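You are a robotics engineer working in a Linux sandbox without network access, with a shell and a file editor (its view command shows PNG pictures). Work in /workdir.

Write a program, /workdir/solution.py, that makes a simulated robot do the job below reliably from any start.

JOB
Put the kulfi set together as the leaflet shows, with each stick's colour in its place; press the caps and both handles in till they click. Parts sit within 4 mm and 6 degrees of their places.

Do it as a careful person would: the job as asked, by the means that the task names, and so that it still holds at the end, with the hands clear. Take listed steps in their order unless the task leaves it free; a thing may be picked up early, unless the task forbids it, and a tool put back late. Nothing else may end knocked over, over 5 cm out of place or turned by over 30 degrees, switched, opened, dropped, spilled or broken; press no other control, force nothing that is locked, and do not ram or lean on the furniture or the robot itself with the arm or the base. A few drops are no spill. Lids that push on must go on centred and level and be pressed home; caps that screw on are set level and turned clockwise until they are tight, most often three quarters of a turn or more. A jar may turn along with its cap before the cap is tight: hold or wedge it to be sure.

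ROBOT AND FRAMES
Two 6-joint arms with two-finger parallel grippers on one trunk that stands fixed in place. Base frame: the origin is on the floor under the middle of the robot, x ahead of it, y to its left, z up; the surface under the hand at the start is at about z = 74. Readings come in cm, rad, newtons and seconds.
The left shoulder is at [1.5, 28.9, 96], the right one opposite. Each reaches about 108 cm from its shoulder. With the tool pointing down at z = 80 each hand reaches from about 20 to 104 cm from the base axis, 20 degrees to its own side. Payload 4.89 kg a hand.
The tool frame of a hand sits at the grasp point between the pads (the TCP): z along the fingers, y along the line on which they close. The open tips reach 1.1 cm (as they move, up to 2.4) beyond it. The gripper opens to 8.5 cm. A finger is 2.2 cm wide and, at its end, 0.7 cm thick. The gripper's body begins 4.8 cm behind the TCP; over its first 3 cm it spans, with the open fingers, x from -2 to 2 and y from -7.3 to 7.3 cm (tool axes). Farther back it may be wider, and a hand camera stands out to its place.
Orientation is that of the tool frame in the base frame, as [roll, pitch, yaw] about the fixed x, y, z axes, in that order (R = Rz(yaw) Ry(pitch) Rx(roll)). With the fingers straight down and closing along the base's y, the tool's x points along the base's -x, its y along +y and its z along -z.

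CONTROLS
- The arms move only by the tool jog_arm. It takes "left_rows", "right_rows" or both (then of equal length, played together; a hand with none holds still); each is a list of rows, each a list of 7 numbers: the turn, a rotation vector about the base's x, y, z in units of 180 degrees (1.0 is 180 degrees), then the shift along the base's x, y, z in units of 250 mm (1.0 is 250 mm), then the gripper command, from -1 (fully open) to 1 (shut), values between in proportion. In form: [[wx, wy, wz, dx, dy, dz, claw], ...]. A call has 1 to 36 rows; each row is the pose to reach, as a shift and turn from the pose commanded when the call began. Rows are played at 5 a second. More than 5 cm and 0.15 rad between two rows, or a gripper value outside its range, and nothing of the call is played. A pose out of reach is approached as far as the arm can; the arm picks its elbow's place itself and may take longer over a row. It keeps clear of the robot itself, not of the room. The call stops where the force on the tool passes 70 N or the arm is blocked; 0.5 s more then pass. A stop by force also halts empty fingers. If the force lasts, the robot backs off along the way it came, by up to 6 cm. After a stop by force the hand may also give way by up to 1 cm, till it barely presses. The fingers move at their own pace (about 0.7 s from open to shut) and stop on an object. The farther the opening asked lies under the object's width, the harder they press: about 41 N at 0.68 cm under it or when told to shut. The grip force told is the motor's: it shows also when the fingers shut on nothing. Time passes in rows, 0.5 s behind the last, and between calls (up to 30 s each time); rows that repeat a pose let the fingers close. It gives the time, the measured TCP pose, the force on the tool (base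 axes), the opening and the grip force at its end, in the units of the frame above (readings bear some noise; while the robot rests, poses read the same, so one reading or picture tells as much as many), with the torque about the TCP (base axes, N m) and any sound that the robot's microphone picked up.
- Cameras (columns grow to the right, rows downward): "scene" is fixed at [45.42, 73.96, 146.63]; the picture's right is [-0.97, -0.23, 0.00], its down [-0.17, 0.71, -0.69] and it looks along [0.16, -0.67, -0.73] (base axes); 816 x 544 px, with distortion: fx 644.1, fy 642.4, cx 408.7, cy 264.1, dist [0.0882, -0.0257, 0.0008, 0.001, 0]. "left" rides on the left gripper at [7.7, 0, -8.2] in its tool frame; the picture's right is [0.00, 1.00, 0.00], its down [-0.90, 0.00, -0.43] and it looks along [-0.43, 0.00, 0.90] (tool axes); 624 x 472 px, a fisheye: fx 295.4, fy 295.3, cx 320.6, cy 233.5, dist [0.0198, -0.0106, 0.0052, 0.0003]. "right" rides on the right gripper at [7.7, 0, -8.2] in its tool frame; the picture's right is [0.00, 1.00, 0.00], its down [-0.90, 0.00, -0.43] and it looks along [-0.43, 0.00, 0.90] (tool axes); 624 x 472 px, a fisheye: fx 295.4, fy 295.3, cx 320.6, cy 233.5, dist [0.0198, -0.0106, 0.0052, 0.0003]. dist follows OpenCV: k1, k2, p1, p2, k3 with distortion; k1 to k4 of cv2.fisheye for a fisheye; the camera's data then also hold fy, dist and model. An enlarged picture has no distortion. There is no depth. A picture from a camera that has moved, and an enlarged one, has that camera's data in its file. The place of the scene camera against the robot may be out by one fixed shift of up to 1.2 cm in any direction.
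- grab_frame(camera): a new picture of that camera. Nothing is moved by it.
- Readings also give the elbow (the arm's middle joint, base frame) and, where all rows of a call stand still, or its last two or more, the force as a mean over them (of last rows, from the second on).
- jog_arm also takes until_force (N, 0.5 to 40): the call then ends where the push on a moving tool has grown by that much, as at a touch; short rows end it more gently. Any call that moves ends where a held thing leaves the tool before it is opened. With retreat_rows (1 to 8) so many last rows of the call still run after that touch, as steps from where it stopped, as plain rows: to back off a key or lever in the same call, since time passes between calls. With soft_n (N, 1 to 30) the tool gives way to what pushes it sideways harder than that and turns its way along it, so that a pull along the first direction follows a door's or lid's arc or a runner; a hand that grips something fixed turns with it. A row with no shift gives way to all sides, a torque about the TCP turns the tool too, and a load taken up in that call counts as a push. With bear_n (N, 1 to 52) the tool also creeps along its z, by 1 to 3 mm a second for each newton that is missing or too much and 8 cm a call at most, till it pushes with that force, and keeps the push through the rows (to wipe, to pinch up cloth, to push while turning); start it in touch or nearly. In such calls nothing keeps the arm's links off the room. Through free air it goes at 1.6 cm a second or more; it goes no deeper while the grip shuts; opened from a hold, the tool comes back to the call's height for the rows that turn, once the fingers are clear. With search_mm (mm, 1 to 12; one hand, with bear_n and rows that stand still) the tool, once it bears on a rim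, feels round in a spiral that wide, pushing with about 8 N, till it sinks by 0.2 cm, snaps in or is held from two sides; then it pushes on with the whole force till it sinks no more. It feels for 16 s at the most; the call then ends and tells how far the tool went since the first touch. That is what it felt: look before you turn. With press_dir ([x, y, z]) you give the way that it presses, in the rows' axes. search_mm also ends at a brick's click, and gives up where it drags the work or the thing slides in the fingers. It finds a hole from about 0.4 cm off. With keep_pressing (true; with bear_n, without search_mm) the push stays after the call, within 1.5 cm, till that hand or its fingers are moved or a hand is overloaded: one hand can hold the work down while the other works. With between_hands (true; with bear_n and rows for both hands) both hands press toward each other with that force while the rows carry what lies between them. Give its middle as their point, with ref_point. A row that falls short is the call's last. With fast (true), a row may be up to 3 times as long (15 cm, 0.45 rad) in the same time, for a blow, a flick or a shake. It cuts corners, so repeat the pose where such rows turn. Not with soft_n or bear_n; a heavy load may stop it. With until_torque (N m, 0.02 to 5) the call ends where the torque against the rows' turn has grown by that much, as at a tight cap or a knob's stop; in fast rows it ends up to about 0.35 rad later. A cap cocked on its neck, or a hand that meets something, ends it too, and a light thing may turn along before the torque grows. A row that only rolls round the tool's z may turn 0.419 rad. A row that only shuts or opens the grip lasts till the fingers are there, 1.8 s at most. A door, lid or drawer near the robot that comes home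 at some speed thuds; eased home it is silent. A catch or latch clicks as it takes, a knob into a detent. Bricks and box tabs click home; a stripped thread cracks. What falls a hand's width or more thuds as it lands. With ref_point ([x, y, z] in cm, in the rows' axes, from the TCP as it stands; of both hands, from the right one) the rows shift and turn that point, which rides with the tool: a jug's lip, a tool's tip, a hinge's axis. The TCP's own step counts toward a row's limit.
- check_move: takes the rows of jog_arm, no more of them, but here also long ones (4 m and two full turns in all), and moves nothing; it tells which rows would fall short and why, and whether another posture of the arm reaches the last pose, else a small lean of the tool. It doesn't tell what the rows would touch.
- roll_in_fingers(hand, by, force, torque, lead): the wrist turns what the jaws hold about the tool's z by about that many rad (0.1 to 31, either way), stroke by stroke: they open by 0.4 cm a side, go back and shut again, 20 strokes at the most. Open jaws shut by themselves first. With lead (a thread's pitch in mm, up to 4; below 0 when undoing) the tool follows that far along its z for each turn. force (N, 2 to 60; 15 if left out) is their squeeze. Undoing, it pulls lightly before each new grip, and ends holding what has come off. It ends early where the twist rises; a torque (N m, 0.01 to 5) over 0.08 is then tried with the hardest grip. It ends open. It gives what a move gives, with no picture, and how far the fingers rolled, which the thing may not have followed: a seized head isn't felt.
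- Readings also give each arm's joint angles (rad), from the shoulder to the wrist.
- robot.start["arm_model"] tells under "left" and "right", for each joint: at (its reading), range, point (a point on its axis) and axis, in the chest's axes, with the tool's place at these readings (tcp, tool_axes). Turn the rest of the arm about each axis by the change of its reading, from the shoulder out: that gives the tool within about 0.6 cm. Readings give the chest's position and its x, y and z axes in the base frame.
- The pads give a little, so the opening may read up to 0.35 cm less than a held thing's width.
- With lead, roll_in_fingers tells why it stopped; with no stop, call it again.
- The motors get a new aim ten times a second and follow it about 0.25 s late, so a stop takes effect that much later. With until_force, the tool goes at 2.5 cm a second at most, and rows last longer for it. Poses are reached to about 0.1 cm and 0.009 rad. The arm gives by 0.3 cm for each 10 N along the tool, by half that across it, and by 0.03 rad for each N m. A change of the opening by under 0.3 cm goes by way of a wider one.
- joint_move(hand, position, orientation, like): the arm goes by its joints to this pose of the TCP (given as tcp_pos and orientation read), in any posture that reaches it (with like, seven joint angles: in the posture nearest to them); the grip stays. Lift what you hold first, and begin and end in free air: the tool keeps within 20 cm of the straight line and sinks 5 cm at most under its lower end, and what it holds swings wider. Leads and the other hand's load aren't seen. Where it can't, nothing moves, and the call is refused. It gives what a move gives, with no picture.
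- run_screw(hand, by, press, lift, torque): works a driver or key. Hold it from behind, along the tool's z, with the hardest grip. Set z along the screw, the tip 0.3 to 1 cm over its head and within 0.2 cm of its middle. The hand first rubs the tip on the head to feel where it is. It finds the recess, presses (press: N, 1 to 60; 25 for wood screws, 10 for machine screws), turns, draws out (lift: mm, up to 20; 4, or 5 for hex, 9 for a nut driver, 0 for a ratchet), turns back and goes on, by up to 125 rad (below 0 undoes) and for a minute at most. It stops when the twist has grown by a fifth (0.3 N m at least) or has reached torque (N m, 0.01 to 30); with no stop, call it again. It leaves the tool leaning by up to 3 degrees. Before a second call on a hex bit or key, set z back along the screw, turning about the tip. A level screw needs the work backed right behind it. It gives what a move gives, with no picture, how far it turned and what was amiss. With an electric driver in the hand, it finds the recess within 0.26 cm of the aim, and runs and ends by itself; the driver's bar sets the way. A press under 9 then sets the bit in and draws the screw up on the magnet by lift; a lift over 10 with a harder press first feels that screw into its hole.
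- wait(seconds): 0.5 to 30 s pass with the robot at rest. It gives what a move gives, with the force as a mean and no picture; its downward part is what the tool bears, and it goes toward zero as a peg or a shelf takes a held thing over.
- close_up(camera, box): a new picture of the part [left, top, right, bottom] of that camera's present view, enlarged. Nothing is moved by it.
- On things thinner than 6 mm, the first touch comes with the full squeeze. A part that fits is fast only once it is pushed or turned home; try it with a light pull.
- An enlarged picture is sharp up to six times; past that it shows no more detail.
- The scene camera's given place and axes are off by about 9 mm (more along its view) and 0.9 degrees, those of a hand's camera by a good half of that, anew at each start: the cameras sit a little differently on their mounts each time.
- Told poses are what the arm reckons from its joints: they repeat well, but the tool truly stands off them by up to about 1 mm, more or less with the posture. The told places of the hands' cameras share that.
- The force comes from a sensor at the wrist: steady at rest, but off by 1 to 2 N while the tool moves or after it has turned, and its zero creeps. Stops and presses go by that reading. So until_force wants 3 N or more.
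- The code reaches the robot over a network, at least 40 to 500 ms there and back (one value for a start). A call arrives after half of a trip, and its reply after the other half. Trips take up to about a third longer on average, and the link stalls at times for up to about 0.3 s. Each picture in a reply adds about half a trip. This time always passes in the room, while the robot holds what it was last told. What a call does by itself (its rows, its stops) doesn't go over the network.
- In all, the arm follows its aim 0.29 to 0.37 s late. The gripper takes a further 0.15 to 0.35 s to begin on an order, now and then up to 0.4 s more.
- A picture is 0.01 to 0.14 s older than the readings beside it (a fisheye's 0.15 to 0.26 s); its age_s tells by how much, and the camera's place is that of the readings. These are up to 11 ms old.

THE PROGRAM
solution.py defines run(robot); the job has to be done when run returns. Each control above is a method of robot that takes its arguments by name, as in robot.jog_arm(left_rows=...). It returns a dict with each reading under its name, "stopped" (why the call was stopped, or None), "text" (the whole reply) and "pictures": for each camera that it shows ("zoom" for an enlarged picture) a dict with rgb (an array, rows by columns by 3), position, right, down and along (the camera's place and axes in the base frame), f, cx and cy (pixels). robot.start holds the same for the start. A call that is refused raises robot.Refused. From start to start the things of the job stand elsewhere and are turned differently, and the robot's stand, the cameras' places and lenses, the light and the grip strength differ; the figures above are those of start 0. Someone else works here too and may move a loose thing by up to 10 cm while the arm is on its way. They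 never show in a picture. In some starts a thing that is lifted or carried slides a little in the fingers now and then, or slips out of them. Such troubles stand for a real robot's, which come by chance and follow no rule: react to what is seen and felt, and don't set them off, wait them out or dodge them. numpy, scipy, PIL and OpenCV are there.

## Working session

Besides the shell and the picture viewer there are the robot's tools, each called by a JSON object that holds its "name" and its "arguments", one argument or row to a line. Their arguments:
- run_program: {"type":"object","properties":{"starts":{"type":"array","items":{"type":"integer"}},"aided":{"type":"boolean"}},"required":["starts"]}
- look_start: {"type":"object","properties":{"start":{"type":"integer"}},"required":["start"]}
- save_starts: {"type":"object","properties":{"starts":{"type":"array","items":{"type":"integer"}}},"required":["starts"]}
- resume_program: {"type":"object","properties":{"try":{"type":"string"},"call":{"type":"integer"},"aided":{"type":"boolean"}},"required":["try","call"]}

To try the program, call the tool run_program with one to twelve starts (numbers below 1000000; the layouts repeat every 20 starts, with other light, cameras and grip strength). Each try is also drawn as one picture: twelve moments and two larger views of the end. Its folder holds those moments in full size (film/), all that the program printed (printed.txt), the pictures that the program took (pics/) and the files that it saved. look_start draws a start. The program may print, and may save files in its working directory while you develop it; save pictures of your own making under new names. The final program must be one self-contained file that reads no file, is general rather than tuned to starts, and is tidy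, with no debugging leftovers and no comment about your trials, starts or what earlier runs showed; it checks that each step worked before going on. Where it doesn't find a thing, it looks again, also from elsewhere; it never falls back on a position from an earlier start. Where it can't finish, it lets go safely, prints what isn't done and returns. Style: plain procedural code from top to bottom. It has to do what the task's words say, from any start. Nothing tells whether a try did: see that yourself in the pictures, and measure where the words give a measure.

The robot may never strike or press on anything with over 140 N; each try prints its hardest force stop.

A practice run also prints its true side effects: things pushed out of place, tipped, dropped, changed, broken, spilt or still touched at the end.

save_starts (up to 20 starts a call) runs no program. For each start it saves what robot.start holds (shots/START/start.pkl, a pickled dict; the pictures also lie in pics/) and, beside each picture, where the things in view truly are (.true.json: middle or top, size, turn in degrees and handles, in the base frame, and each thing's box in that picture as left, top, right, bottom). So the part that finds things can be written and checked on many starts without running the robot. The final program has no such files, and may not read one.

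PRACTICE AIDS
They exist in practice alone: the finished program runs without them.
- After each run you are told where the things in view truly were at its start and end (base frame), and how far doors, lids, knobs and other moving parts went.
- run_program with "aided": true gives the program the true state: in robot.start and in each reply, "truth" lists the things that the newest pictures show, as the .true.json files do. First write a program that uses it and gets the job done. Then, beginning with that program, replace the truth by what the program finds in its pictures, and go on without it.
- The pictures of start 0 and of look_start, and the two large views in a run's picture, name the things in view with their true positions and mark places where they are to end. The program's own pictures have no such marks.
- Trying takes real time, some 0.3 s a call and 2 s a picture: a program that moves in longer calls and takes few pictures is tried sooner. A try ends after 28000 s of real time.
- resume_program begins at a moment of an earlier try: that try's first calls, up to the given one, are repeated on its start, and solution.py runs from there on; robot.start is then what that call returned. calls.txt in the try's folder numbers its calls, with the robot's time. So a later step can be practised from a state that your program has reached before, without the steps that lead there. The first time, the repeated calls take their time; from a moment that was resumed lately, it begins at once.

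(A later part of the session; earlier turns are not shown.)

```bash
cd /workdir && wc -l src/*.py dev/*.py && cat build.sh && cat src/a_base.py
```

```text
   654 src/a_base.py
   119 src/b_stand.py
   156 src/c_find.py
   285 src/d_survey.py
   241 src/e_pick.py
   180 src/f_place.py
    10 src/z_run.py
     5 dev/ed.py
    40 dev/fit0.py
    68 dev/hooks.py
    30 dev/kin.py
    16 dev/m1.py
    35 dev/m2.py
    15 dev/m3.py
    24 dev/m4.py
    15 dev/mont.py
    73 dev/motion0.py
    44 dev/off.py
     8 dev/run_handle.py
     6 dev/run_survey.py
    12 dev/t1.py
    33 dev/t10.py
     6 dev/t11.py
    12 dev/t12.py
     4 dev/t13.py
    15 dev/t14.py
    28 dev/t15.py
    14 dev/t16.py
    15 dev/t17.py
     7 dev/t18.py
    13 dev/t2.py
     9 dev/t3.py
     8 dev/t4.py
    16 dev/t5.py
    12 dev/t6.py
    14 dev/t7.py
     9 dev/t8.py
     8 dev/t9.py
  2259 total
#!/bin/bash
# build.sh [final | extra dev file]
cd /workdir
if [ "$1" = final ]; then cat src/[a-z]_*.py > solution.py; else
{ cat src/[a-z]_*.py; [ -n "$1" ] && cat "$1"; echo "open_trace='$(cat dev/trace_names.txt | tr '\n' ' ')'"; cat dev/hooks.py; } > solution.py; fi
python -m pyflakes solution.py 2>/dev/null | grep -v "redefinition" | head; python -c "import ast;ast.parse(open('/workdir/solution.py').read())"
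"""Puts the kulfi set together: moulds, caps, sticks and handles, in the leaflet's order.

Lengths are in cm and angles in rad. A pose is a pair (position, 3x3 matrix of axes).
"""
import cv2
import numpy as np
from scipy.ndimage import map_coordinates, maximum_filter
from scipy.spatial.transform import Rotation

X, Y, UP = np.eye(3)
DOWN = np.diag([-1.0, 1.0, -1.0])
OTHER = {"left": "right", "right": "left"}
SIDE = {"left": 1.0, "right": -1.0}
FULL_OPENING = 8.5

# The stand in its own frame: x along it, the label on its -y side, z from the table up.
HOLES = np.array([(x, y, 0.0) for y in (3.8, -3.8) for x in (-6.4, 0.0, 6.4)])
HOLE_RADIUS = 1.8
PLATE_HALF = (9.57, 6.77)
BASE_HALF = (12.2, 7.2)
PLATE_Z = 5.58
SEAT_Z = 0.8
SOCKET_X, SOCKET_Y, SOCKET_Z, SOCKET_RADIUS = 11.0, 4.0, 3.8, 0.7

TRAY_FLOOR, TRAY_RIM, TRAY_HALF = 0.4, 2.0, (15.7, 15.25)

# The parts, each in its own frame: upright as in the finished set, with its lowest point at the origin.
LAYERS = ("mould", "cap", "stick")
COLOURS = ("red", "yellow", "green")
MOULD_LENGTH, MOULD_TIP_RADIUS, MOULD_MOUTH_RADIUS, MOULD_RIM_RADIUS = 9.2, 1.05, 1.95, 2.05
CAP_RADIUS, CAP_FACE, CAP_HEIGHT, CAP_BOSS_RADIUS = 2.45, 1.2, 2.0, 0.75
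STICK_LENGTH, STICK_SHAFT, STICK_COLLAR = 10.6, 7.0, 7.22
HANDLE_HEIGHT, HANDLE_GRIP_RADIUS, WIRE_RADIUS = 11.5, 0.7, 0.245
RIM_Z = SEAT_Z + MOULD_LENGTH
CAP_Z = 9.2
BOSS_Z = CAP_Z + CAP_HEIGHT

# Their bodies as rods (from, to, radius, radius) and their sharp edges as rings (centre, axis, radius).
RODS = {
    "mould": [(0 * UP, 8.5 * UP, MOULD_TIP_RADIUS, MOULD_RIM_RADIUS),
              (8.5 * UP, MOULD_LENGTH * UP, MOULD_RIM_RADIUS, MOULD_RIM_RADIUS)],
    "cap": [(0 * UP, CAP_FACE * UP, CAP_RADIUS, CAP_RADIUS), (CAP_FACE * UP, 1.8 * UP, CAP_BOSS_RADIUS, CAP_BOSS_RADIUS)],
    "stick": [(0.3 * UP, STICK_SHAFT * UP, 0.24, 0.24), (STICK_SHAFT * UP, STICK_COLLAR * UP, 1.1, 1.1),
              (STICK_COLLAR * UP, 9.9 * UP, 0.6, 0.67), (9.9 * UP, STICK_LENGTH * UP, 0.67, 0.5)],
    "handle": [(HANDLE_HEIGHT * UP - 2.4 * X, HANDLE_HEIGHT * UP + 2.4 * X, HANDLE_GRIP_RADIUS, HANDLE_GRIP_RADIUS),
               *[(side * x0 * X + z0 * UP, side * x1 * X + z1 * UP, radius0, radius1) for side in (-1, 1)
                 for x0, z0, x1, z1, radius0, radius1 in (
                     (2.4, HANDLE_HEIGHT, 2.6, HANDLE_HEIGHT, HANDLE_GRIP_RADIUS, 0.5),
                     (2.6, HANDLE_HEIGHT, 3.3, 11.4, WIRE_RADIUS, WIRE_RADIUS),
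                     (3.3, 11.4, 3.85, 10.9, WIRE_RADIUS, WIRE_RADIUS),
                     (3.85, 10.9, SOCKET_Y, 10.3, WIRE_RADIUS, WIRE_RADIUS),
                     (SOCKET_Y, 10.3, SOCKET_Y, 0.08, WIRE_RADIUS, WIRE_RADIUS))]],
}
RINGS = {
    "mould": [(0 * UP, UP, MOULD_TIP_RADIUS), (MOULD_LENGTH * UP, UP, MOULD_MOUTH_RADIUS)],
    "cap": [(0 * UP, UP, CAP_RADIUS), (CAP_FACE * UP, UP, CAP_RADIUS), (CAP_HEIGHT * UP, UP, CAP_BOSS_RADIUS),
            (1.8 * UP, UP, 0.28)],
    "stick": [(0 * UP, UP, 0.185), (STICK_SHAFT * UP, UP, 1.1), (STICK_COLLAR * UP, UP, 1.1), (STICK_LENGTH * UP, UP, 0.5)],
    "handle": [ring for side in (-X, X) for ring in (
        (HANDLE_HEIGHT * UP + 2.4 * side, X, HANDLE_GRIP_RADIUS), (HANDLE_HEIGHT * UP + 2.6 * side, X, 0.5),
        (SOCKET_Y * side, UP, 0.17))],
}

# The leaflet in the frame of its colour plan: the dots' spacing, and the sheet's left, right, lower and upper edge.
PLAN_SCALE = 0.565
LEAFLET_EDGES = (-33.2, 8.4, -6.3, 23.9)

S = {}


# ---------------------------------------------------------------- geometry

def rot(vector):
    return cv2.Rodrigues(np.asarray(vector, float))[0]


def rotvec(matrix):
    return Rotation.from_matrix(matrix).as_rotvec()


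def unit(vector):
    vector = np.asarray(vector, float)
    return vector / np.maximum(np.linalg.norm(vector, axis=-1, keepdims=True), 1e-9)


def wrap(angle, period=2 * np.pi):
    return (angle + period / 2) % period - period / 2


def heading(angle):
    return np.array([np.cos(angle), np.sin(angle), 0.0])


def bearing(vector):
    return float(np.arctan2(vector[1], vector[0]))


def gap(a, b):
    """Distance between two points as seen from above."""
    return float(np.hypot(a[0] - b[0], a[1] - b[1]))


def at_height(point, z):
    return np.array([point[0], point[1], z], float)


def swing(a, b):
    """Rotation vector of the shortest turn from direction a to direction b."""
    axis = np.cross(a, b)
    return unit(axis) * np.arctan2(np.linalg.norm(axis), np.dot(a, b))


def frame(z, x):
    z = unit(z)
    x = unit(x - z * np.dot(x, z))
    return np.column_stack([x, np.cross(z, x), z])


def compose(outer, inner):
    return outer[0] + outer[1] @ inner[0], outer[1] @ inner[1]


def inverse(where):
    return -where[1].T @ where[0], where[1].T


def down(yaw=0.0, lean=0.0, roll=0.0):
    """Tool axes with the fingers down. At yaw 0 the camera is on the robot's side; lean points them away from it."""
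    return rot(UP * yaw) @ rot(X * roll) @ rot(-Y * lean) @ DOWN


def swing_and_yaw(axes):
    tilt = swing(-UP, axes[:, 2])
    return tilt, bearing(-(rot(-tilt) @ axes)[:, 0])


# ---------------------------------------------------------------- arms

def pose(hand):
    reply = S["reply"]
    return (np.array(reply[hand + "_tcp_pos"], float),
            Rotation.from_euler("xyz", reply[hand + "_orientation"]).as_matrix())


def opening(hand):
    return S["reply"][hand + "_opening"]


def finger_reach(width):
    """How far the fingertips stand beyond the TCP at this opening."""
    return float(np.interp(width, [0.0, 3.0, 5.0, 6.5, 8.5], [2.42, 2.36, 2.12, 1.8, 1.1]))


def claw(hand):
    return float(np.clip(1 - 2 * S["width"][hand] / FULL_OPENING, -1, 1))


def jog(**arguments):
    reply = S["reply"] = S["robot"].jog_arm(**arguments)
    if "snap" in str(reply.get("heard")) or "click" in str(reply.get("heard")):
        S["clicks"] += 1
    return reply


def path(start, waypoints, step, turn):
    """Poses along straight lines. Yaw is blended apart from tilt, so the wrist never rolls through its stop."""
    poses = []
    for goal in waypoints:
        (tilt0, yaw0), (tilt1, yaw1) = swing_and_yaw(start[1]), swing_and_yaw(goal[1])
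        angle = np.hypot(np.linalg.norm(tilt1 - tilt0), yaw1 - yaw0) if tilt0 @ tilt0 + tilt1 @ tilt1 < 0.01 \
            else np.linalg.norm(tilt1 - tilt0) + abs(yaw1 - yaw0)
        count = max(1, int(np.ceil(max(np.linalg.norm(goal[0] - start[0]) / step, angle / turn))))
        for s in np.arange(1, count + 1) / count:
            poses.append((start[0] + (goal[0] - start[0]) * s,
                          rot(tilt0 + (tilt1 - tilt0) * s) @ down(yaw0 + (yaw1 - yaw0) * s)))
        start = goal
    return poses


def rows_from(hand, start, poses):
    return [[*map(float, rotvec(axes @ start[1].T) / np.pi), *map(float, (place - start[0]) / 25), claw(hand)]
            for place, axes in poses]


def move(ways, step=4.5, turn=0.14, **options):
    """Moves the hands together through their waypoints; returns why the move was stopped, or None."""
    starts = {hand: pose(hand) for hand in ways}
    paths = {hand: path(starts[hand], ways[hand], step, turn) for hand in ways}
    count = max(map(len, paths.values())) + (0 if options else 1)
    for poses in paths.values():
        poses += [poses[-1]] * (count - len(poses))
    first = 0
    while first < count:
        last = first + 1
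        while last < min(count, first + 36) and all(
                np.linalg.norm(rotvec(paths[hand][last][1] @ starts[hand][1].T)) < 2.8 for hand in ways):
            last += 1
        rows = {hand + "_rows": rows_from(hand, starts[hand], paths[hand][first:last]) for hand in ways}
        stopped = jog(**rows, **options)["stopped"]
        if stopped and not options:
            raise RuntimeError(stopped)
        if stopped:
            return stopped
        starts = {hand: paths[hand][last - 1] for hand in ways}
        first = last
    return None


def go(hand, *waypoints, **options):
    return move({hand: waypoints}, **options)


def grip(hand, width):
    S["width"][hand] = width
    jog(**{hand + "_rows": [[0.0] * 6 + [claw(hand)]] * 2})


def shoulder(hand):
    return np.array(S["robot"].start["arm_model"][hand]["point"][0]) + S["reply"]["chest position"]


def spare_reach(hand, goal):
    """How much reach the arm has to spare at this tool pose; below 0 also where it would fold too far, its wrist
    would near its roll stop or its dead point, or the forearm would stand out over the table's right edge."""
    model = S["robot"].start["arm_model"][hand]
    point, axis = np.array(model["point"]), np.array(model["axis"])
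    links = np.diff(point[[1, 3, 4]], axis=0)
    length = np.linalg.norm(links - np.outer(links @ axis[1], axis[1]), axis=1).sum()
    offset, wrist = (point[5] - point[0]) @ axis[1], abs((point[6] - point[5]) @ axis[5])
    centre = goal[0] - goal[1][:, 2] * abs((model["tcp"] - point[5]) @ axis[6]) - shoulder(hand)
    distance = max(np.hypot(centre[0], centre[1]), 20)
    pan = bearing(centre) - np.arcsin(offset / distance)
    normal = heading(pan + np.pi / 2)
    joint = centre - offset * normal - wrist * unit(np.cross(goal[1][:, 2], normal))
    if distance < 27 or abs(swing_and_yaw(goal[1])[1] - pan) > 2.85 or abs(goal[1][:, 2] @ normal) > 0.9:
        return -1.0
    return min(length - 0.8 - np.linalg.norm(joint), joint[1] + shoulder(hand)[1] - S["edge"] - 7.0)


def in_reach(hand, goal):
    return spare_reach(hand, goal) > 0


def shifted(where, shift):
    return where[0] + shift, where[1]


def backed(tool, distance):
    return shifted(tool, -distance * tool[1][:, 2])


# ---------------------------------------------------------------- cameras

def camera_axes(picture):
    return np.column_stack([picture["right"], picture["down"], picture["along"]])


def mounted(picture, mount):
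    """The picture with its camera's pose corrected by a shift and a turn in the camera's own axes."""
    place, axes = picture["told"]
    return {**picture, "eye": place + axes @ mount[:3], "axes": axes @ rot(mount[3:])}


def adopt(picture, hand):
    told = np.array(picture["position"], float), Rotation.from_matrix(camera_axes(picture)).as_matrix()
    tone = np.sqrt(picture["rgb"].astype(np.float32) + 8) * 16
    return mounted({**picture, "told": told, "hand": hand, "tone": cv2.GaussianBlur(tone, (0, 0), 0.8),
                    "tools": {side: pose(side) for side in OTHER}, "widths": {side: opening(side) for side in OTHER}},
                   S["mount"][hand])


def riding_with(hand, picture):
    """The picture with all its poses given in the frame of this hand's tool."""
    base = inverse(picture["tools"][hand])
    eye, axes = compose(base, (picture["eye"], picture["axes"]))
    return {**picture, "eye": eye, "axes": axes, "tools": {side: compose(base, picture["tools"][side]) for side in OTHER}}


def project(picture, points):
    local = (np.atleast_2d(points) - picture["eye"]) @ picture["axes"]
    if picture.get("model") == "fisheye":
        radius = np.maximum(np.hypot(local[:, 0], local[:, 1]), 1e-9)
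        angle = np.arctan2(radius, local[:, 2])
        scale = angle * np.polyval([*picture["dist"][::-1], 1.0], angle ** 2) / radius
    else:
        scale = 1 / np.maximum(local[:, 2], 1e-3)
    return local[:, :2] * scale[:, None] * [picture["f"], picture.get("fy", picture["f"])] \
        + [picture["cx"], picture["cy"]]


def rays(picture, pixels):
    flat = (np.atleast_2d(pixels) - [picture["cx"], picture["cy"]]) / [picture["f"], picture.get("fy", picture["f"])]
    if picture.get("model") != "fisheye":
        return unit(np.column_stack([flat, np.ones(len(flat))])) @ picture["axes"].T
    angle = radius = np.linalg.norm(flat, axis=1)
    for _ in range(6):
        angle = radius / np.polyval([*picture["dist"][::-1], 1.0], angle ** 2)
    return np.column_stack([unit(flat) * np.sin(angle)[:, None], np.cos(angle)]) @ picture["axes"].T


def on_level(picture, pixels, z):
    way = rays(picture, pixels)
    return picture["eye"] + way * ((z - picture["eye"][2]) / np.minimum(way[:, 2], -1e-3))[:, None]


def camera_at(hand, tool):
    """The hand's wide camera as it stands with the tool at this pose."""
    place, axes = S["camera"][hand]
    told = tool[0] + tool[1] @ place, tool[1] @ axes
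    return mounted({**S["lens"][hand], "told": told}, S["mount"][hand])


def wide_view(hand):
    return adopt(S["robot"].grab_frame(camera=hand)["pictures"][hand], hand)


def close_view(hand, centre, radius):
    """An enlarged picture of the ball with this centre and radius."""
    camera = camera_at(hand, pose(hand))
    height, width = camera["rgb"].shape[:2]
    half = camera["f"] * np.arctan2(radius, np.linalg.norm(centre - camera["eye"]))
    half = np.clip(half, 40, height * 0.4)
    u, v = np.clip(project(camera, centre)[0], half + 1, [width - half - 1, height - half - 1])
    box = [int(u - half), int(v - half), int(u + half), int(v + half)]
    return adopt(S["robot"].close_up(camera=hand, box=box)["pictures"]["zoom"], hand)


def viewpoint(hand, target, distance, axes):
    """The tool pose from which the hand's camera faces the target."""
    place, camera = S["camera"][hand]
    return target - axes @ (camera[:, 2] * distance + place), axes


def in_box(origin, points, low, high):
    """Which lines of sight from origin to the points pass through the box."""
    way = points - origin
    way = np.where(np.abs(way) < 1e-9, 1e-9, way)
    a, b = (np.array(low) - origin) / way, (np.array(high) - origin) / way
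    enter, leave = np.minimum(a, b).max(axis=1), np.maximum(a, b).min(axis=1)
    return (enter < leave) & (enter < 1) & (leave > 0)


def visible(picture, points, margin=0.12):
    """Which points lie in the picture and are not hidden by a gripper."""
    height, width = picture["rgb"].shape[:2]
    pixels = project(picture, points)
< truncated lines 393-418 >
...2.cvtColor(rgb.reshape(1, -1, 3) / 255, cv2.COLOR_RGB2HSV).reshape(rgb.shape)
    return (out[..., 0] + 60) % 360 - 60, out[..., 1], out[..., 2]


def coloured(rgb, name):
    hue, saturation, value = hsv(rgb)
    low, high, vivid = {"red": (-25, 9, 0.42), "orange": (12, 30, 0.58), "yellow": (38, 68, 0.5),
                        "green": (85, 165, 0.3), "blue": (200, 250, 0.42)}[name]
    return (hue > low) & (hue < high) & (saturation > vivid) & (value > 0.08)


def colour_at(picture, points):
    return sample(picture["rgb"], project(picture, points))


# ---------------------------------------------------------------- outlines and their fit
# An outline is an array of rows (point, tangent) in 3D.

def circle(centre, radius, count=32, axis=UP):
    axes = frame(axis, X if abs(axis[0]) < 0.8 else Y)
    angles = (np.arange(count) + 0.5) * 2 * np.pi / count
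    cos, sin = np.cos(angles)[:, None], np.sin(angles)[:, None]
    return np.hstack([centre + radius * (cos * axes[:, 0] + sin * axes[:, 1]), cos * axes[:, 1] - sin * axes[:, 0]])


def segment(a, b, count=12):
    s = ((np.arange(count) + 0.5) / count)[:, None]
    return np.hstack([a + (b - a) * s, np.tile(unit(b - a), (count, 1))])


def rectangle(half, z, spacing=0.7):
    corners = [np.array([i * half[0], j * half[1], z]) for i, j in ((1, 1), (-1, 1), (-1, -1), (1, -1), (1, 1))]
    return np.vstack([segment(a, b, int(np.linalg.norm(b - a) / spacing)) for a, b in zip(corners, corners[1:])])


def flanks(eye, a, b, radius_a, radius_b, count=10):
    """The two lines along which a rod or cone from a to b stands out against its background."""
    axis = unit(b - a)
    toward = eye - a - axis * np.dot(eye - a, axis)
    radius_at_eye = radius_a + (radius_b - radius_a) * np.dot(eye - a, axis) / np.linalg.norm(b - a)
    cos = np.clip(radius_at_eye / np.linalg.norm(toward), -1, 1)
    toward = unit(toward)
    sides = [cos * toward + sign * np.sqrt(1 - cos ** 2) * np.cross(axis, toward) for sign in (1, -1)]
    return np.vstack([segment(a + side * radius_a, b + side * radius_b, count) for side in sides])


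def placed(outline, origin, axes):
    return np.hstack([outline[:, :3] @ axes.T + origin, outline[:, 3:] @ axes.T])


def behind_rod(eye, points, a, b, radius_a, radius_b):
    """Which points the rod or cone from a to b hides from the eye."""
    length, axis = np.linalg.norm(b - a), unit(b - a)
    way, distance = unit(points - eye), np.linalg.norm(points - eye, axis=1)
    height, climb = np.dot(eye - a, axis), way @ axis
    climb = np.where(np.abs(climb) < 1e-6, 1e-6, climb)
    enter, leave = np.sort([-height / climb, (length - height) / climb], axis=0)
    enter, leave = np.maximum(enter, 0), np.minimum(leave, distance - 0.1)
    offset, drift = eye - a - axis * height, way - np.outer(climb, axis)
    depth = np.clip(-(drift @ offset) / np.maximum((drift ** 2).sum(axis=1), 1e-9), enter, np.maximum(enter, leave))
    radius = radius_a + (radius_b - radius_a) * (height + depth * climb) / length
    return (enter < leave) & (np.linalg.norm(offset + drift * depth[:, None], axis=1) < radius)


def nearest_edges(picture, outline, reach):
    """For each outline point: the clearest edge within reach (cm) across it, its normal and how clear it is."""
    pixels = project(picture, outline[:, :3])
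    along = unit(project(picture, outline[:, :3] + 0.01 * outline[:, 3:]) - pixels)
    across = along[:, ::-1] * [1, -1]
    scale = picture["f"] / np.median(np.linalg.norm(outline[:, :3] - picture["eye"], axis=1))
    span = max(1.5, reach * scale)
    steps = np.arange(-np.ceil(span) - 1, np.ceil(span) + 1.1, 0.5)
    line = pixels[:, None] + steps[None, :, None] * across[:, None]
    before, middle, after = (sample(picture["tone"], line + k * along[:, None]) for k in (-1.5, 0.0, 1.5))
    profile = (before + middle + after) / 3
    strength = np.linalg.norm(profile[:, 2:] - profile[:, :-2], axis=2)
    slant = np.linalg.norm(after - before, axis=2)[:, 1:-1] / 3
    steps = steps[1:-1]
    peak = (strength[:, 1:-1] >= strength[:, :-2]) & (strength[:, 1:-1] >= strength[:, 2:])
    merit = peak * (np.sqrt(strength) * np.exp(-0.5 * (steps / span) ** 2) * (strength > 2 * slant))[:, 1:-1]
    row, best = np.arange(len(pixels)), merit.argmax(axis=1) + 1
    a, b, c = strength[row, best - 1], strength[row, best], strength[row, best + 1]
    offset = steps[best] + 0.25 * np.clip((a - c) / (a - 2 * b + c - 1e-6), -2, 2)
    clear = np.clip((b - 1.5) / 3, 0, 1) * (merit.max(axis=1) > 0)
    return pixels + offset[:, None] * across, across, clear, scale


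def fit(scene, start, reaches, spread):
    """Fits parameters so that outlines fall on edges in pictures.

    scene(x) gives a list of (picture, outline) and scene(x, True) says which of their points can be seen.
    spread is how far each parameter is expected to lie from its start.
    Returns the parameters and, for each picture, the share of the points in sight that lie on an edge.
    """
    start, spread = np.array(start, float), np.array(spread, float)
    x = start.copy()
    free = np.flatnonzero(spread > 0)
    for reach in reaches:
        masks = scene(x, True)
        if min(mask.sum() for mask in masks) < 6:
            return x, [0.0] * len(masks)
        found = [nearest_edges(picture, outline[mask], reach) for (picture, outline), mask in zip(scene(x), masks)]

        def misses(values):
            return [((project(picture, outline[mask, :3]) - edge) * normal).sum(axis=1) / scale
                    for (picture, outline), mask, (edge, normal, _, scale) in zip(scene(values), masks, found)]

        clear = np.concatenate([item[2] for item in found])
        miss = np.concatenate(misses(x))
        slope = np.column_stack([(np.concatenate(misses(x + 1e-3 * spread[k] * np.eye(len(x))[k])) - miss) / 1e-3
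                                 for k in free])
        change = np.zeros(len(free))
        for width in np.maximum(reach * np.array([0.8, 0.5, 0.3, 0.2, 0.2]), 0.015):
            weight = clear / (1 + ((miss + slope @ change) / width) ** 2) / (3 * width) ** 2
            change = np.linalg.solve(slope.T @ (slope * weight[:, None]) + np.eye(len(free)),
                                     -slope.T @ (miss * weight) - (x - start)[free] / spread[free])
        x[free] += change * spread[free]
    return x, [float(np.mean(item[2] * (np.abs(miss) < max(0.05, 1.0 / item[3]))))
               for item, miss in zip(found, misses(x))]


def fit_one(picture, outline_of, start, reaches, spread, hidden=None):
    """fit() for one picture; hidden(x, points) tells which points other things cover."""
    def scene(x, masks=False):
        outline = outline_of(x)
        if not masks:
            return [(picture, outline)]
        seen = visible(picture, outline[:, :3])
        return [seen if hidden is None else seen & ~hidden(x, outline[:, :3])]

    x, shares = fit(scene, start, reaches, spread)
    return x, shares[0]


def plan_view(picture, centre, half, pitch):
    """The picture redrawn on the level square round centre: its points, their pixels and which are in sight."""
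    steps = np.arange(-round(half / pitch), round(half / pitch) + 1) * pitch
    points = centre + steps[None, :, None] * X + steps[:, None, None] * Y
    flat = points.reshape(-1, 3)
    pixels = project(picture, flat).reshape(len(steps), len(steps), 2).astype(np.float32)
    count = len(steps[::3])
    seen = visible(picture, points[::3, ::3].reshape(-1, 3), 0.25).reshape(count, count)
    return points, pixels, seen.repeat(3, axis=0).repeat(3, axis=1)[:len(steps), :len(steps)]


def edge_field(picture, centre, half, pitch):
    """Edge directions on a level square, as complex numbers of doubled angle and of size up to 1."""
    _, pixels, seen = plan_view(picture, centre, half, pitch)
    blur = 0.4 * pitch * picture["f"] / np.linalg.norm(centre - picture["eye"])
    tone = cv2.GaussianBlur(picture["tone"], (0, 0), blur) if blur > 0.6 else picture["tone"]
    image = cv2.GaussianBlur(cv2.remap(tone, pixels, None, cv2.INTER_LINEAR), (0, 0), 0.7)
    slope = cv2.Sobel(image, cv2.CV_32F, 1, 0) / 8 + 1j * cv2.Sobel(image, cv2.CV_32F, 0, 1) / 8
    return seen * (slope ** 2).sum(axis=2) / ((np.abs(slope) ** 2).sum(axis=2) + 12)


def match(picture, outline, centre, half, pitch, yaws=(0.0,)):
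    """Slides and turns an outline made of level curves over the square round centre.

    Returns the best agreement with the picture's edges at each place, the yaw that gives it and the places.
    """
    size = np.linalg.norm(outline[:, :2], axis=1).max() + 2 * pitch
    levels = np.round(outline[:, 2], 2)
    count, pad = round(half / pitch), round(size / pitch)
    side = cv2.getOptimalDFTSize(2 * (count + pad) + 1)
    spectra = {z: np.fft.fft2(edge_field(picture, centre + UP * z, (count + pad) * pitch, pitch), (side, side))
               for z in np.unique(levels)}
    best, best_yaw = np.full((2 * count + 1,) * 2, -1.0), np.zeros((2 * count + 1,) * 2)
    for yaw in yaws:
        turned = placed(outline, np.zeros(3), rot(UP * yaw))
        column, row = (np.round(turned[:, :2] / pitch).astype(int) + pad).T
        total = 0
        for z, spectrum in spectra.items():
            template, here = np.zeros((side, side), np.complex64), levels == z
            np.add.at(template, (row[here], column[here]), -(turned[here, 3] + 1j * turned[here, 4]) ** 2)
            total = total + spectrum * np.conj(np.fft.fft2(template))
        score = np.fft.ifft2(total).real[:2 * count + 1, :2 * count + 1] / len(outline)
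        best_yaw[score > best] = yaw
        best = np.maximum(best, score)
    steps = np.arange(-count, count + 1) * pitch
    return best, best_yaw, centre + steps[None, :, None] * X + steps[:, None, None] * Y


def peaks(score, least, apart, most=12):
    """Indices of the highest local maxima, best first."""
    rows, columns = np.nonzero((score == maximum_filter(score, 2 * int(apart) + 1)) & (score > least))
    return sorted(zip(rows, columns), key=lambda index: -score[index])[:most]


# ---------------------------------------------------------------- parts in pictures

def hidden_by_part(eye, points, kind, where, margin):
    eye, points = (eye - where[0]) @ where[1], (points - where[0]) @ where[1]
    return np.any([behind_rod(eye, points, a, b, radius_a + margin, radius_b + margin)
                   for a, b, radius_a, radius_b in RODS[kind]], axis=0)


def part_outline(kind, where, eye):
    eye = (eye - where[0]) @ where[1]
    curves = [circle(centre, radius, int(24 + 12 * radius), axis) for centre, axis, radius in RINGS[kind]]
    curves += [flanks(eye, a, b, radius_a, radius_b, int(2.5 * np.linalg.norm(b - a)))
               for a, b, radius_a, radius_b in RODS[kind] if np.linalg.norm(b - a) > 1]
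    return placed(np.vstack(curves), *where)


def turned(where, turn, pivot):
    """The pose turned about its own axes through the point at height pivot."""
    return compose(where, (UP * pivot - rot(turn) @ UP * pivot, rot(turn)))


def in_sight(picture, points, kind, where, above):
    """Which points on a part are to be seen; what lies lower than above is taken to be hidden."""
    return visible(picture, points) & (points[:, 2] > above) & ~hidden_by_part(picture["eye"], points, kind, where, -0.015)


def fit_part(pictures, kind, where, shift, turn, reaches, above=-np.inf, pivot=0.0):
    """A part's pose refined in the pictures, and the share of its outline that agrees.

    shift and turn say how far it may be off along and about its own axes, turning at height pivot.
    """
    def posed(x):
        return turned(shifted(where, where[1] @ x[:3]), x[3:], pivot)

    def scene(x, masks=False):
        views = [(picture, part_outline(kind, posed(x), picture["eye"])) for picture in pictures]
        return [in_sight(picture, outline[:, :3], kind, posed(x), above) for picture, outline in views] if masks else views

    x, shares = fit(scene, np.zeros(6), reaches, [*shift, *turn])
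    return posed(x), float(np.mean(shares))


def search_part(pictures, kind, poses, shifts, most, above=-np.inf):
    """Tries a part's outline in each pose with each shift; returns the best few results that differ."""
    scores = np.zeros((len(poses), len(shifts)))
    for picture in pictures:
        small = cv2.GaussianBlur(picture["tone"], (0, 0), 1.2)[::2, ::2]
        slope = cv2.Sobel(small, cv2.CV_32F, 1, 0) / 8 + 1j * cv2.Sobel(small, cv2.CV_32F, 0, 1) / 8
        field = (slope ** 2).sum(axis=2) / ((np.abs(slope) ** 2).sum(axis=2) + 12)
        for row, where in zip(scores, poses):
            outline = part_outline(kind, where, picture["eye"])
            outline = outline[in_sight(picture, outline[:, :3], kind, where, above)]
            if len(outline) > 10:
                along = unit(project(picture, outline[:, :3] + 0.01 * outline[:, 3:]) - project(picture, outline[:, :3]))
                pixels = project(picture, (outline[:, :3] + shifts[:, None]).reshape(-1, 3))
                u, v = np.clip(np.round(pixels / 2).astype(int), 0, np.array(field.shape[::-1]) - 1).T
                row -= (field[v, u].reshape(len(shifts), -1) * (along @ [1, -1j]) ** 2).real.mean(axis=1)
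    best = []
    for k in np.argsort(-scores, axis=None)[:300]:
        where = shifted(poses[k // len(shifts)], shifts[k % len(shifts)])
        if len(best) < most and all(np.linalg.norm(where[0] - old[0]) + 6 * np.linalg.norm(where[1] - old[1]) > 0.6
                                    for old in best):
            best.append(where)
    return best


def grid(way_a, steps_a, way_b, steps_b):
    return np.array([way_a * a + way_b * b for a in steps_a for b in steps_b])


def patch(picture, where, z, radii):
    """The colours on level rings round a part's axis."""
    points = placed(np.vstack([circle(UP * z, radius, 16) for radius in radii]), *where)[:, :3]
    seen = visible(picture, points)
    return colour_at(picture, points[seen] if seen.any() else points)


def stick_colour(picture, where):
    colours = np.vstack([patch(picture, where, z, (0.1, 0.35)) for z in (8.5, 9.3, 10.0, STICK_LENGTH)])
    shares = [coloured(colours, name).mean() for name in COLOURS]
    return COLOURS[int(np.argmax(shares))] if max(shares) > 0.55 else None


def looks_like_cap(picture, where):
    """A pale disc with a dark bore in its middle."""
    _, saturation, value = hsv(patch(picture, where, CAP_FACE, (1.5, 2.0)))
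    bore = hsv(patch(picture, where, 1.8, (0.0, 0.12)))[2].min()
    return np.quantile(saturation, 0.75) < 0.3 and np.median(value) > 0.22 and bore < 0.82 * np.median(value) \
        and np.quantile(value, 0.15) > 0.55 * np.median(value)


def looks_like_mould_end(picture, where):
    """A grey disc with nothing else that is grey round it."""
    inside, around = (hsv(patch(picture, where, 0.0, radii))[1] for radii in ((0.0, 0.4, 0.8), (1.7, 2.6)))
    return np.quantile(inside, 0.85) < 0.33 and np.mean(around > 0.33) > 0.45
```

```bash
cd /workdir && cat src/b_stand.py src/c_find.py
```

```text
# ---------------------------------------------------------------- the stand
# S["stand"] is (x, y, yaw); S["filled"] counts the parts at each hole: 0 none, 1 mould, 2 cap, 3 stick.

def stand_frame(stand=None):
    x, y, yaw = S["stand"] if stand is None else stand
    return np.array([x, y, S["table"]]), rot(UP * yaw)


def on_stand(point, z=0.0, stand=None):
    origin, axes = stand_frame(stand)
    return origin + (np.asarray(point, float) + UP * z) @ axes.T


def stand_outline():
    parts = [rectangle(PLATE_HALF, PLATE_Z)]
    for hole, filled in zip(HOLES, S["filled"]):
        z, radius = ((PLATE_Z, HOLE_RADIUS), (RIM_Z, MOULD_MOUTH_RADIUS), (CAP_Z + CAP_FACE, CAP_RADIUS))[min(filled, 2)]
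        parts.append(circle(hole + UP * z, radius, 28))
    return np.vstack(parts)


def seat(kind, index, stand=None):
    """Where a part belongs on the stand: at a hole, or for a handle at an end."""
    axes = stand_frame(stand)[1]
    if kind == "handle":
        return on_stand(X * SOCKET_X * (2 * index - 1), SEAT_Z, stand), axes @ rot(UP * np.pi / 2)
    return on_stand(HOLES[index], {"mould": SEAT_Z, "cap": CAP_Z, "stick": BOSS_Z - STICK_SHAFT}[kind], stand), axes


def seated_parts(stand=None):
    parts = [(kind, seat(kind, index, stand)) for index, filled in enumerate(S["filled"]) for kind in LAYERS[:filled]]
    return parts + [("handle", seat("handle", end, stand)) for end in S["handles"]]


def hidden_by_load(picture, points, margin=0.25):
    load = S["load"][picture["hand"]]
    if load is None:
        return np.zeros(len(points), bool)
    return hidden_by_part(picture["eye"], points, load["kind"], compose(picture["tools"][picture["hand"]], load["hold"]), margin)


def hidden_by_set(eye, points, stand=None):
    hidden = np.zeros(len(points), bool)
    for kind, where in seated_parts(stand):
        hidden |= hidden_by_part(eye, points, kind, where, 0.0)
    return hidden


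def fit_stand(picture, stand, reaches, loose=0.0):
    """The stand's pose refined in one picture, with its height and the share of its outline that agrees."""
    outline = stand_outline()

    def outline_of(x):
        origin, axes = stand_frame(x[:3])
        return placed(outline, origin + UP * x[3], axes)

    def hidden(x, points):
        return hidden_by_set(picture["eye"], points, x[:3]) | hidden_by_load(picture, points)

    x, share = fit_one(picture, outline_of, [*stand, 0.0], reaches, [1.0, 1.0, 0.1, loose], hidden)
    return x[:3], x[3], share


def search_stand(picture, centre, half, yaws, loose=0.0):
    """The best place for the stand within the square round centre, as fit_stand() gives it."""
    score, yaw, places = match(picture, stand_outline(), at_height(centre, S["table"]), half, 0.3, yaws)
    fits = [fit_stand(picture, [*places[index][:2], yaw[index]], (0.5, 0.3, 0.2, 0.1), loose)
            for index in peaks(score, 0.6 * score.max(), 8, 3)]
    return max(fits, key=lambda item: item[2], default=(np.zeros(3), 0.0, 0.0))


def fit_mount(pictures, hand, stand):
    """How the camera sits on the hand, from pictures of the stand taken from several sides.

    Returns the camera's correction, the stand's pose, its rise over the assumed table and each picture's agreement.
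    """
    outline = stand_outline()
    marks = outline[::9, :3]
    spread = np.array([1.0] * 3 + [0.02] * 3 + [3.0, 3.0, 0.2, 1.0])
    targets = []
    for picture in pictures:
        seen, rise, _ = search_stand(picture, stand, 3.0, stand[2] + np.arange(-2, 3) * 0.03, 2.0)
        targets.append(project(picture, on_stand(marks, rise, seen)).ravel())

    def misses(x):
        return np.concatenate([project(mounted(picture, x[:6]), on_stand(marks, x[9], x[6:9])).ravel() - target
                               for picture, target in zip(pictures, targets)])

    start = np.array([*S["mount"][hand], *stand, 0.0])
    x = start.copy()
    for _ in range(4):
        miss = misses(x)
        slope = np.column_stack([(misses(x + 1e-3 * row) - miss) / 1e-3 for row in np.diag(spread)]) / 5
        x -= spread * np.linalg.solve(slope.T @ slope + np.eye(10), slope.T @ miss / 5 + (x - start) / spread)

    def scene(x, masks=False):
        origin, axes = stand_frame(x[6:9])
        views = [(mounted(picture, x[:6]), placed(outline, origin + UP * x[9], axes)) for picture in pictures]
        return [visible(picture, curve[:, :3]) for picture, curve in views] if masks else views

    x, shares = fit(scene, x, (0.25, 0.15, 0.1, 0.1), spread)
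    return x[:6], x[6:9], x[9], shares


def label_votes(picture):
    """Evidence from one picture that the label is on the stand's -y side (above 0) or on its +y side (below 0)."""
    origin, axes = stand_frame()
    eye = (picture["eye"] - origin) @ axes
    side = np.sign(eye[1])
    if abs(eye[1]) < BASE_HALF[1] + 0.12 * eye[2]:
        return 0.0
    patch = on_stand([(x, side * (BASE_HALF[1] - 0.1), z) for x in np.linspace(-2.6, 2.6, 27)
                      for z in np.linspace(0.6, 2.2, 9)])
    if visible(picture, patch).mean() < 0.7:
        return 0.0
    blue = coloured(colour_at(picture, patch), "blue").mean()
    return -side * float(np.interp(blue, [0.0, 0.04, 0.12], [-1.0, 0.0, 2.0]))


# ---------------------------------------------------------------- finding things
# A thing is a dict of its kind, its pose (where), how well it was seen (share) and, for a stick, its colour.

def in_tray(point, tray):
    return np.all(np.abs((point[:2] - tray[:2]) @ rot(UP * tray[2])[:2, :2]) < TRAY_HALF)


def floor_at(point):
    return S["table"] + TRAY_FLOOR * any(in_tray(point, tray) for tray in S["trays"].values())


def find_tray(pictures, centre, half):
    """The tray's place and yaw; None if there is no tray within the square round centre."""
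    outline = rectangle(np.array(TRAY_HALF) - 0.1, TRAY_RIM - 0.1, 1.0)

    def scene(x, masks=False):
        curve = placed(outline, at_height(x, S["table"]), rot(UP * x[2]))
        return [visible(picture, curve[:, :3]) if masks else (picture, curve) for picture in pictures]

    score, yaw, places = match(pictures[0], outline, at_height(centre, S["table"]), half, 0.4, np.arange(-0.6, 0.61, 0.03))
    fits = [fit(scene, [*places[index][:2], yaw[index]], (1.0, 0.6, 0.4, 0.3, 0.2), [1.0, 1.0, 0.05])
            for index in peaks(score, max(0.25, 0.6 * score.max()), 2, 5)]
    return max(fits, key=lambda item: sum(item[1]), default=(None,))[0]


def find_edge(picture, tray):
    """The y of the table's right edge: the strongest change of colour on a line that runs ahead beyond the tray."""
    ys = np.arange(tray[1] - TRAY_HALF[1] - 6, tray[1] - TRAY_HALF[1] - 32, -0.25)
    points = at_height(X * tray[0], S["table"]) + grid(Y, ys, X, np.arange(-10.0, 13.0))
    colours = sample(picture["tone"], project(picture, points)).reshape(len(ys), -1, 3)
    colours /= colours.mean(axis=2, keepdims=True)
    seen = visible(picture, points, 0.5).reshape(len(ys), -1)
    change = np.median(np.linalg.norm(colours[4:] - colours[:-4], axis=2) * (seen[4:] & seen[:-4]), axis=1)
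    return ys[2 + np.argmax(change > 0.7 * change.max())]


def ring_places(picture, rings, centre, half, pitch, least, most):
    outline = np.vstack([circle(UP * z, radius, 32) for z, radius in rings])
    score, _, places = match(picture, outline, at_height(centre, S["table"] + TRAY_FLOOR), half, pitch)
    return [at_height(places[index], floor_at(places[index])) for index in peaks(score, least, 1.5 / pitch, most)]


def find_moulds(picture, centre, half):
    """Moulds that stand on their rims."""
    found = []
    for place in ring_places(picture, [(MOULD_LENGTH, MOULD_TIP_RADIUS)], centre, half, 0.15, 0.5, 20):
        where = place + UP * MOULD_LENGTH, DOWN
        if looks_like_mould_end(picture, where):
            where, share = fit_part([picture], "mould", where, (0.3, 0.3, 0), (0, 0, 0), (0.2, 0.1))
            found.append({"kind": "mould", "where": where, "share": share})
    return [thing for thing in found if thing["share"] > 0.33]


def find_caps(picture, centre, half):
    """Caps that lie the right way up."""
    found = []
    for place in ring_places(picture, [(CAP_FACE, CAP_RADIUS)], centre, half, 0.25, 0.35, 20):
        where, share = fit_part([picture], "cap", (place, np.eye(3)), (0.4, 0.4, 0), (0, 0, 0), (0.3, 0.2, 0.1))
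        if share > 0.35 and looks_like_cap(picture, where):
            found.append({"kind": "cap", "where": where, "share": share})
    return found


def find_sticks(picture, centre, half):
    """Sticks that stand in their holders."""
    found = []
    for place in ring_places(picture, [(STICK_COLLAR, 1.1), (STICK_LENGTH, 0.5)], centre, half, 0.12, 0.35, 20):
        if stick_colour(picture, (place, np.eye(3))):
            where, share = fit_part([picture], "stick", (place, np.eye(3)), (0.3, 0.3, 0), (0.02, 0.02, 0), (0.2, 0.1),
                                    above=place[2] + 6.5, pivot=9.0)
            found.append({"kind": "stick", "where": where, "share": share, "colour": stick_colour(picture, where)})
    return [thing for thing in found if thing["share"] > 0.5 and thing["colour"]]


def blobs(picture, names, centre, half, pitch=0.15):
    """The patches of these colours on the level square round centre, each as an array of points."""
    points, pixels, seen = plan_view(picture, centre, half, pitch)
    image = cv2.remap(picture["rgb"], pixels, None, cv2.INTER_LINEAR)
    mask = seen & np.any([coloured(image, name) for name in names], axis=0)
    mask = cv2.morphologyEx(mask.astype(np.uint8), cv2.MORPH_CLOSE, np.ones((3, 3), np.uint8))
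    count, labels, sizes, _ = cv2.connectedComponentsWithStats(mask)
    return [points[labels == k] for k in range(1, count) if sizes[k, cv2.CC_STAT_AREA] * pitch ** 2 > 1.5]


def long_axis(points):
    """The middle, direction, length and width of a patch."""
    way = unit([*np.linalg.eigh(np.cov(points[:, :2].T))[1][:, 1], 0.0])
    along, across = points @ way, points @ np.cross(UP, way)
    return points.mean(axis=0), way, np.ptp(along), np.ptp(across)


def find_handles(picture, centre, half):
    """Handles that stand in their holders."""
    found = []
    for blob in blobs(picture, ["blue"], at_height(centre, S["table"] + TRAY_FLOOR + HANDLE_HEIGHT), half):
        middle, way, length, width = long_axis(blob)
        if 4.0 < length < 7.0 and 1.0 < width < 2.8:
            where = middle - UP * HANDLE_HEIGHT, frame(UP, way)
            where, share = fit_part([picture], "handle", where, (0.4, 0.3, 0), (0, 0, 0.05), (0.3, 0.15, 0.1),
                                    above=middle[2] - 1.0, pivot=HANDLE_HEIGHT)
            found.append({"kind": "handle", "where": where, "share": share})
    return [thing for thing in found if thing["share"] > 0.5]


def plan_dots(picture):
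    """Round spots of the sticks' colours that lie in a pale ring: a list of (pixel, radius, colour)."""
    dots = []
    ring = circle(np.zeros(3), 1.0, 16)[:, :2]
    for name in COLOURS:
        mask = coloured(cv2.GaussianBlur(picture["rgb"], (0, 0), 0.7), name).astype(np.uint8)
        for contour in cv2.findContours(mask, cv2.RETR_EXTERNAL, cv2.CHAIN_APPROX_NONE)[0]:
            pixel, radius = cv2.minEnclosingCircle(contour)
            if 2 < radius < 60 and cv2.contourArea(cv2.convexHull(contour)) > 1.4 * radius ** 2:
                _, saturation, value = hsv(sample(picture["rgb"], pixel + ring * (1.45 * radius + 1)))
                if np.quantile(saturation, 0.85) < 0.35 and np.quantile(value, 0.3) > 0.25:
                    dots.append((np.array(pixel), radius, name))
    return dots


def plan_pose(picture, pixels):
    """The pose of the colour plan whose six dots lie at these pixels, and by how much they miss it."""
    way = rays(picture, pixels)
    view = frame(way.mean(axis=0), picture["axes"][:, 0])
    flat = way @ view
    flat = flat[:, :2] / flat[:, 2:]
    _, turns, shifts, _ = cv2.solvePnPGeneric(HOLES * PLAN_SCALE, flat, np.eye(3), None, flags=cv2.SOLVEPNP_IPPE)
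    poses = [(picture["eye"] + view @ shift.ravel(), view @ rot(turn.ravel())) for turn, shift in zip(turns, shifts)]
    where = min(poses, key=lambda item: abs(item[1][2, 0]) + max(0, -item[1][2, 2]) + max(0, item[1][0, 2]))
    dots = where[0] + HOLES * PLAN_SCALE @ where[1].T
    return where, np.linalg.norm(np.cross(dots - picture["eye"], way), axis=1).max()


def find_plan(picture):
    """Reads the leaflet's view from above: the colour for each hole, and the pose of that drawing."""
    dots = plan_dots(picture)
    pixels = np.array([dot[0] for dot in dots])
    readings = []
    for a, (middle, radius, _) in enumerate(dots):
        near = [k for k, dot in enumerate(dots) if k != a and 2.5 < np.linalg.norm(dot[0] - middle) / radius < 12]
        for b, c in ((b, c) for b in near for c in near if b != c):
            right, back = pixels[b] - middle, pixels[c] - middle
            if right[0] * back[1] - right[1] * back[0] > -0.5 * np.linalg.norm(right) * np.linalg.norm(back):
                continue
            grid = middle + np.outer(np.sign(HOLES[:, 0]), right) + np.outer(HOLES[:, 1] > 0, back)
            misses = np.linalg.norm(grid[:, None] - pixels, axis=2)
            chosen = misses.argmin(axis=1)
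            if misses.min(axis=1).max() > 0.2 * np.linalg.norm(right) or len(set(chosen)) < 6:
                continue
            where, miss = plan_pose(picture, pixels[chosen])
            bar = np.array([(x, y, 0.0) for x in np.linspace(-2, 2, 9) for y in np.linspace(-8.4, -6.2, 23)])
            label = coloured(colour_at(picture, where[0] + bar * PLAN_SCALE @ where[1].T), "blue").mean()
            if miss < 0.25:
                readings.append((label + 0.01 * where[1][2, 1], [dots[k][2] for k in chosen], where))
    return max(readings, key=lambda item: item[0])[1:] if readings else None
```

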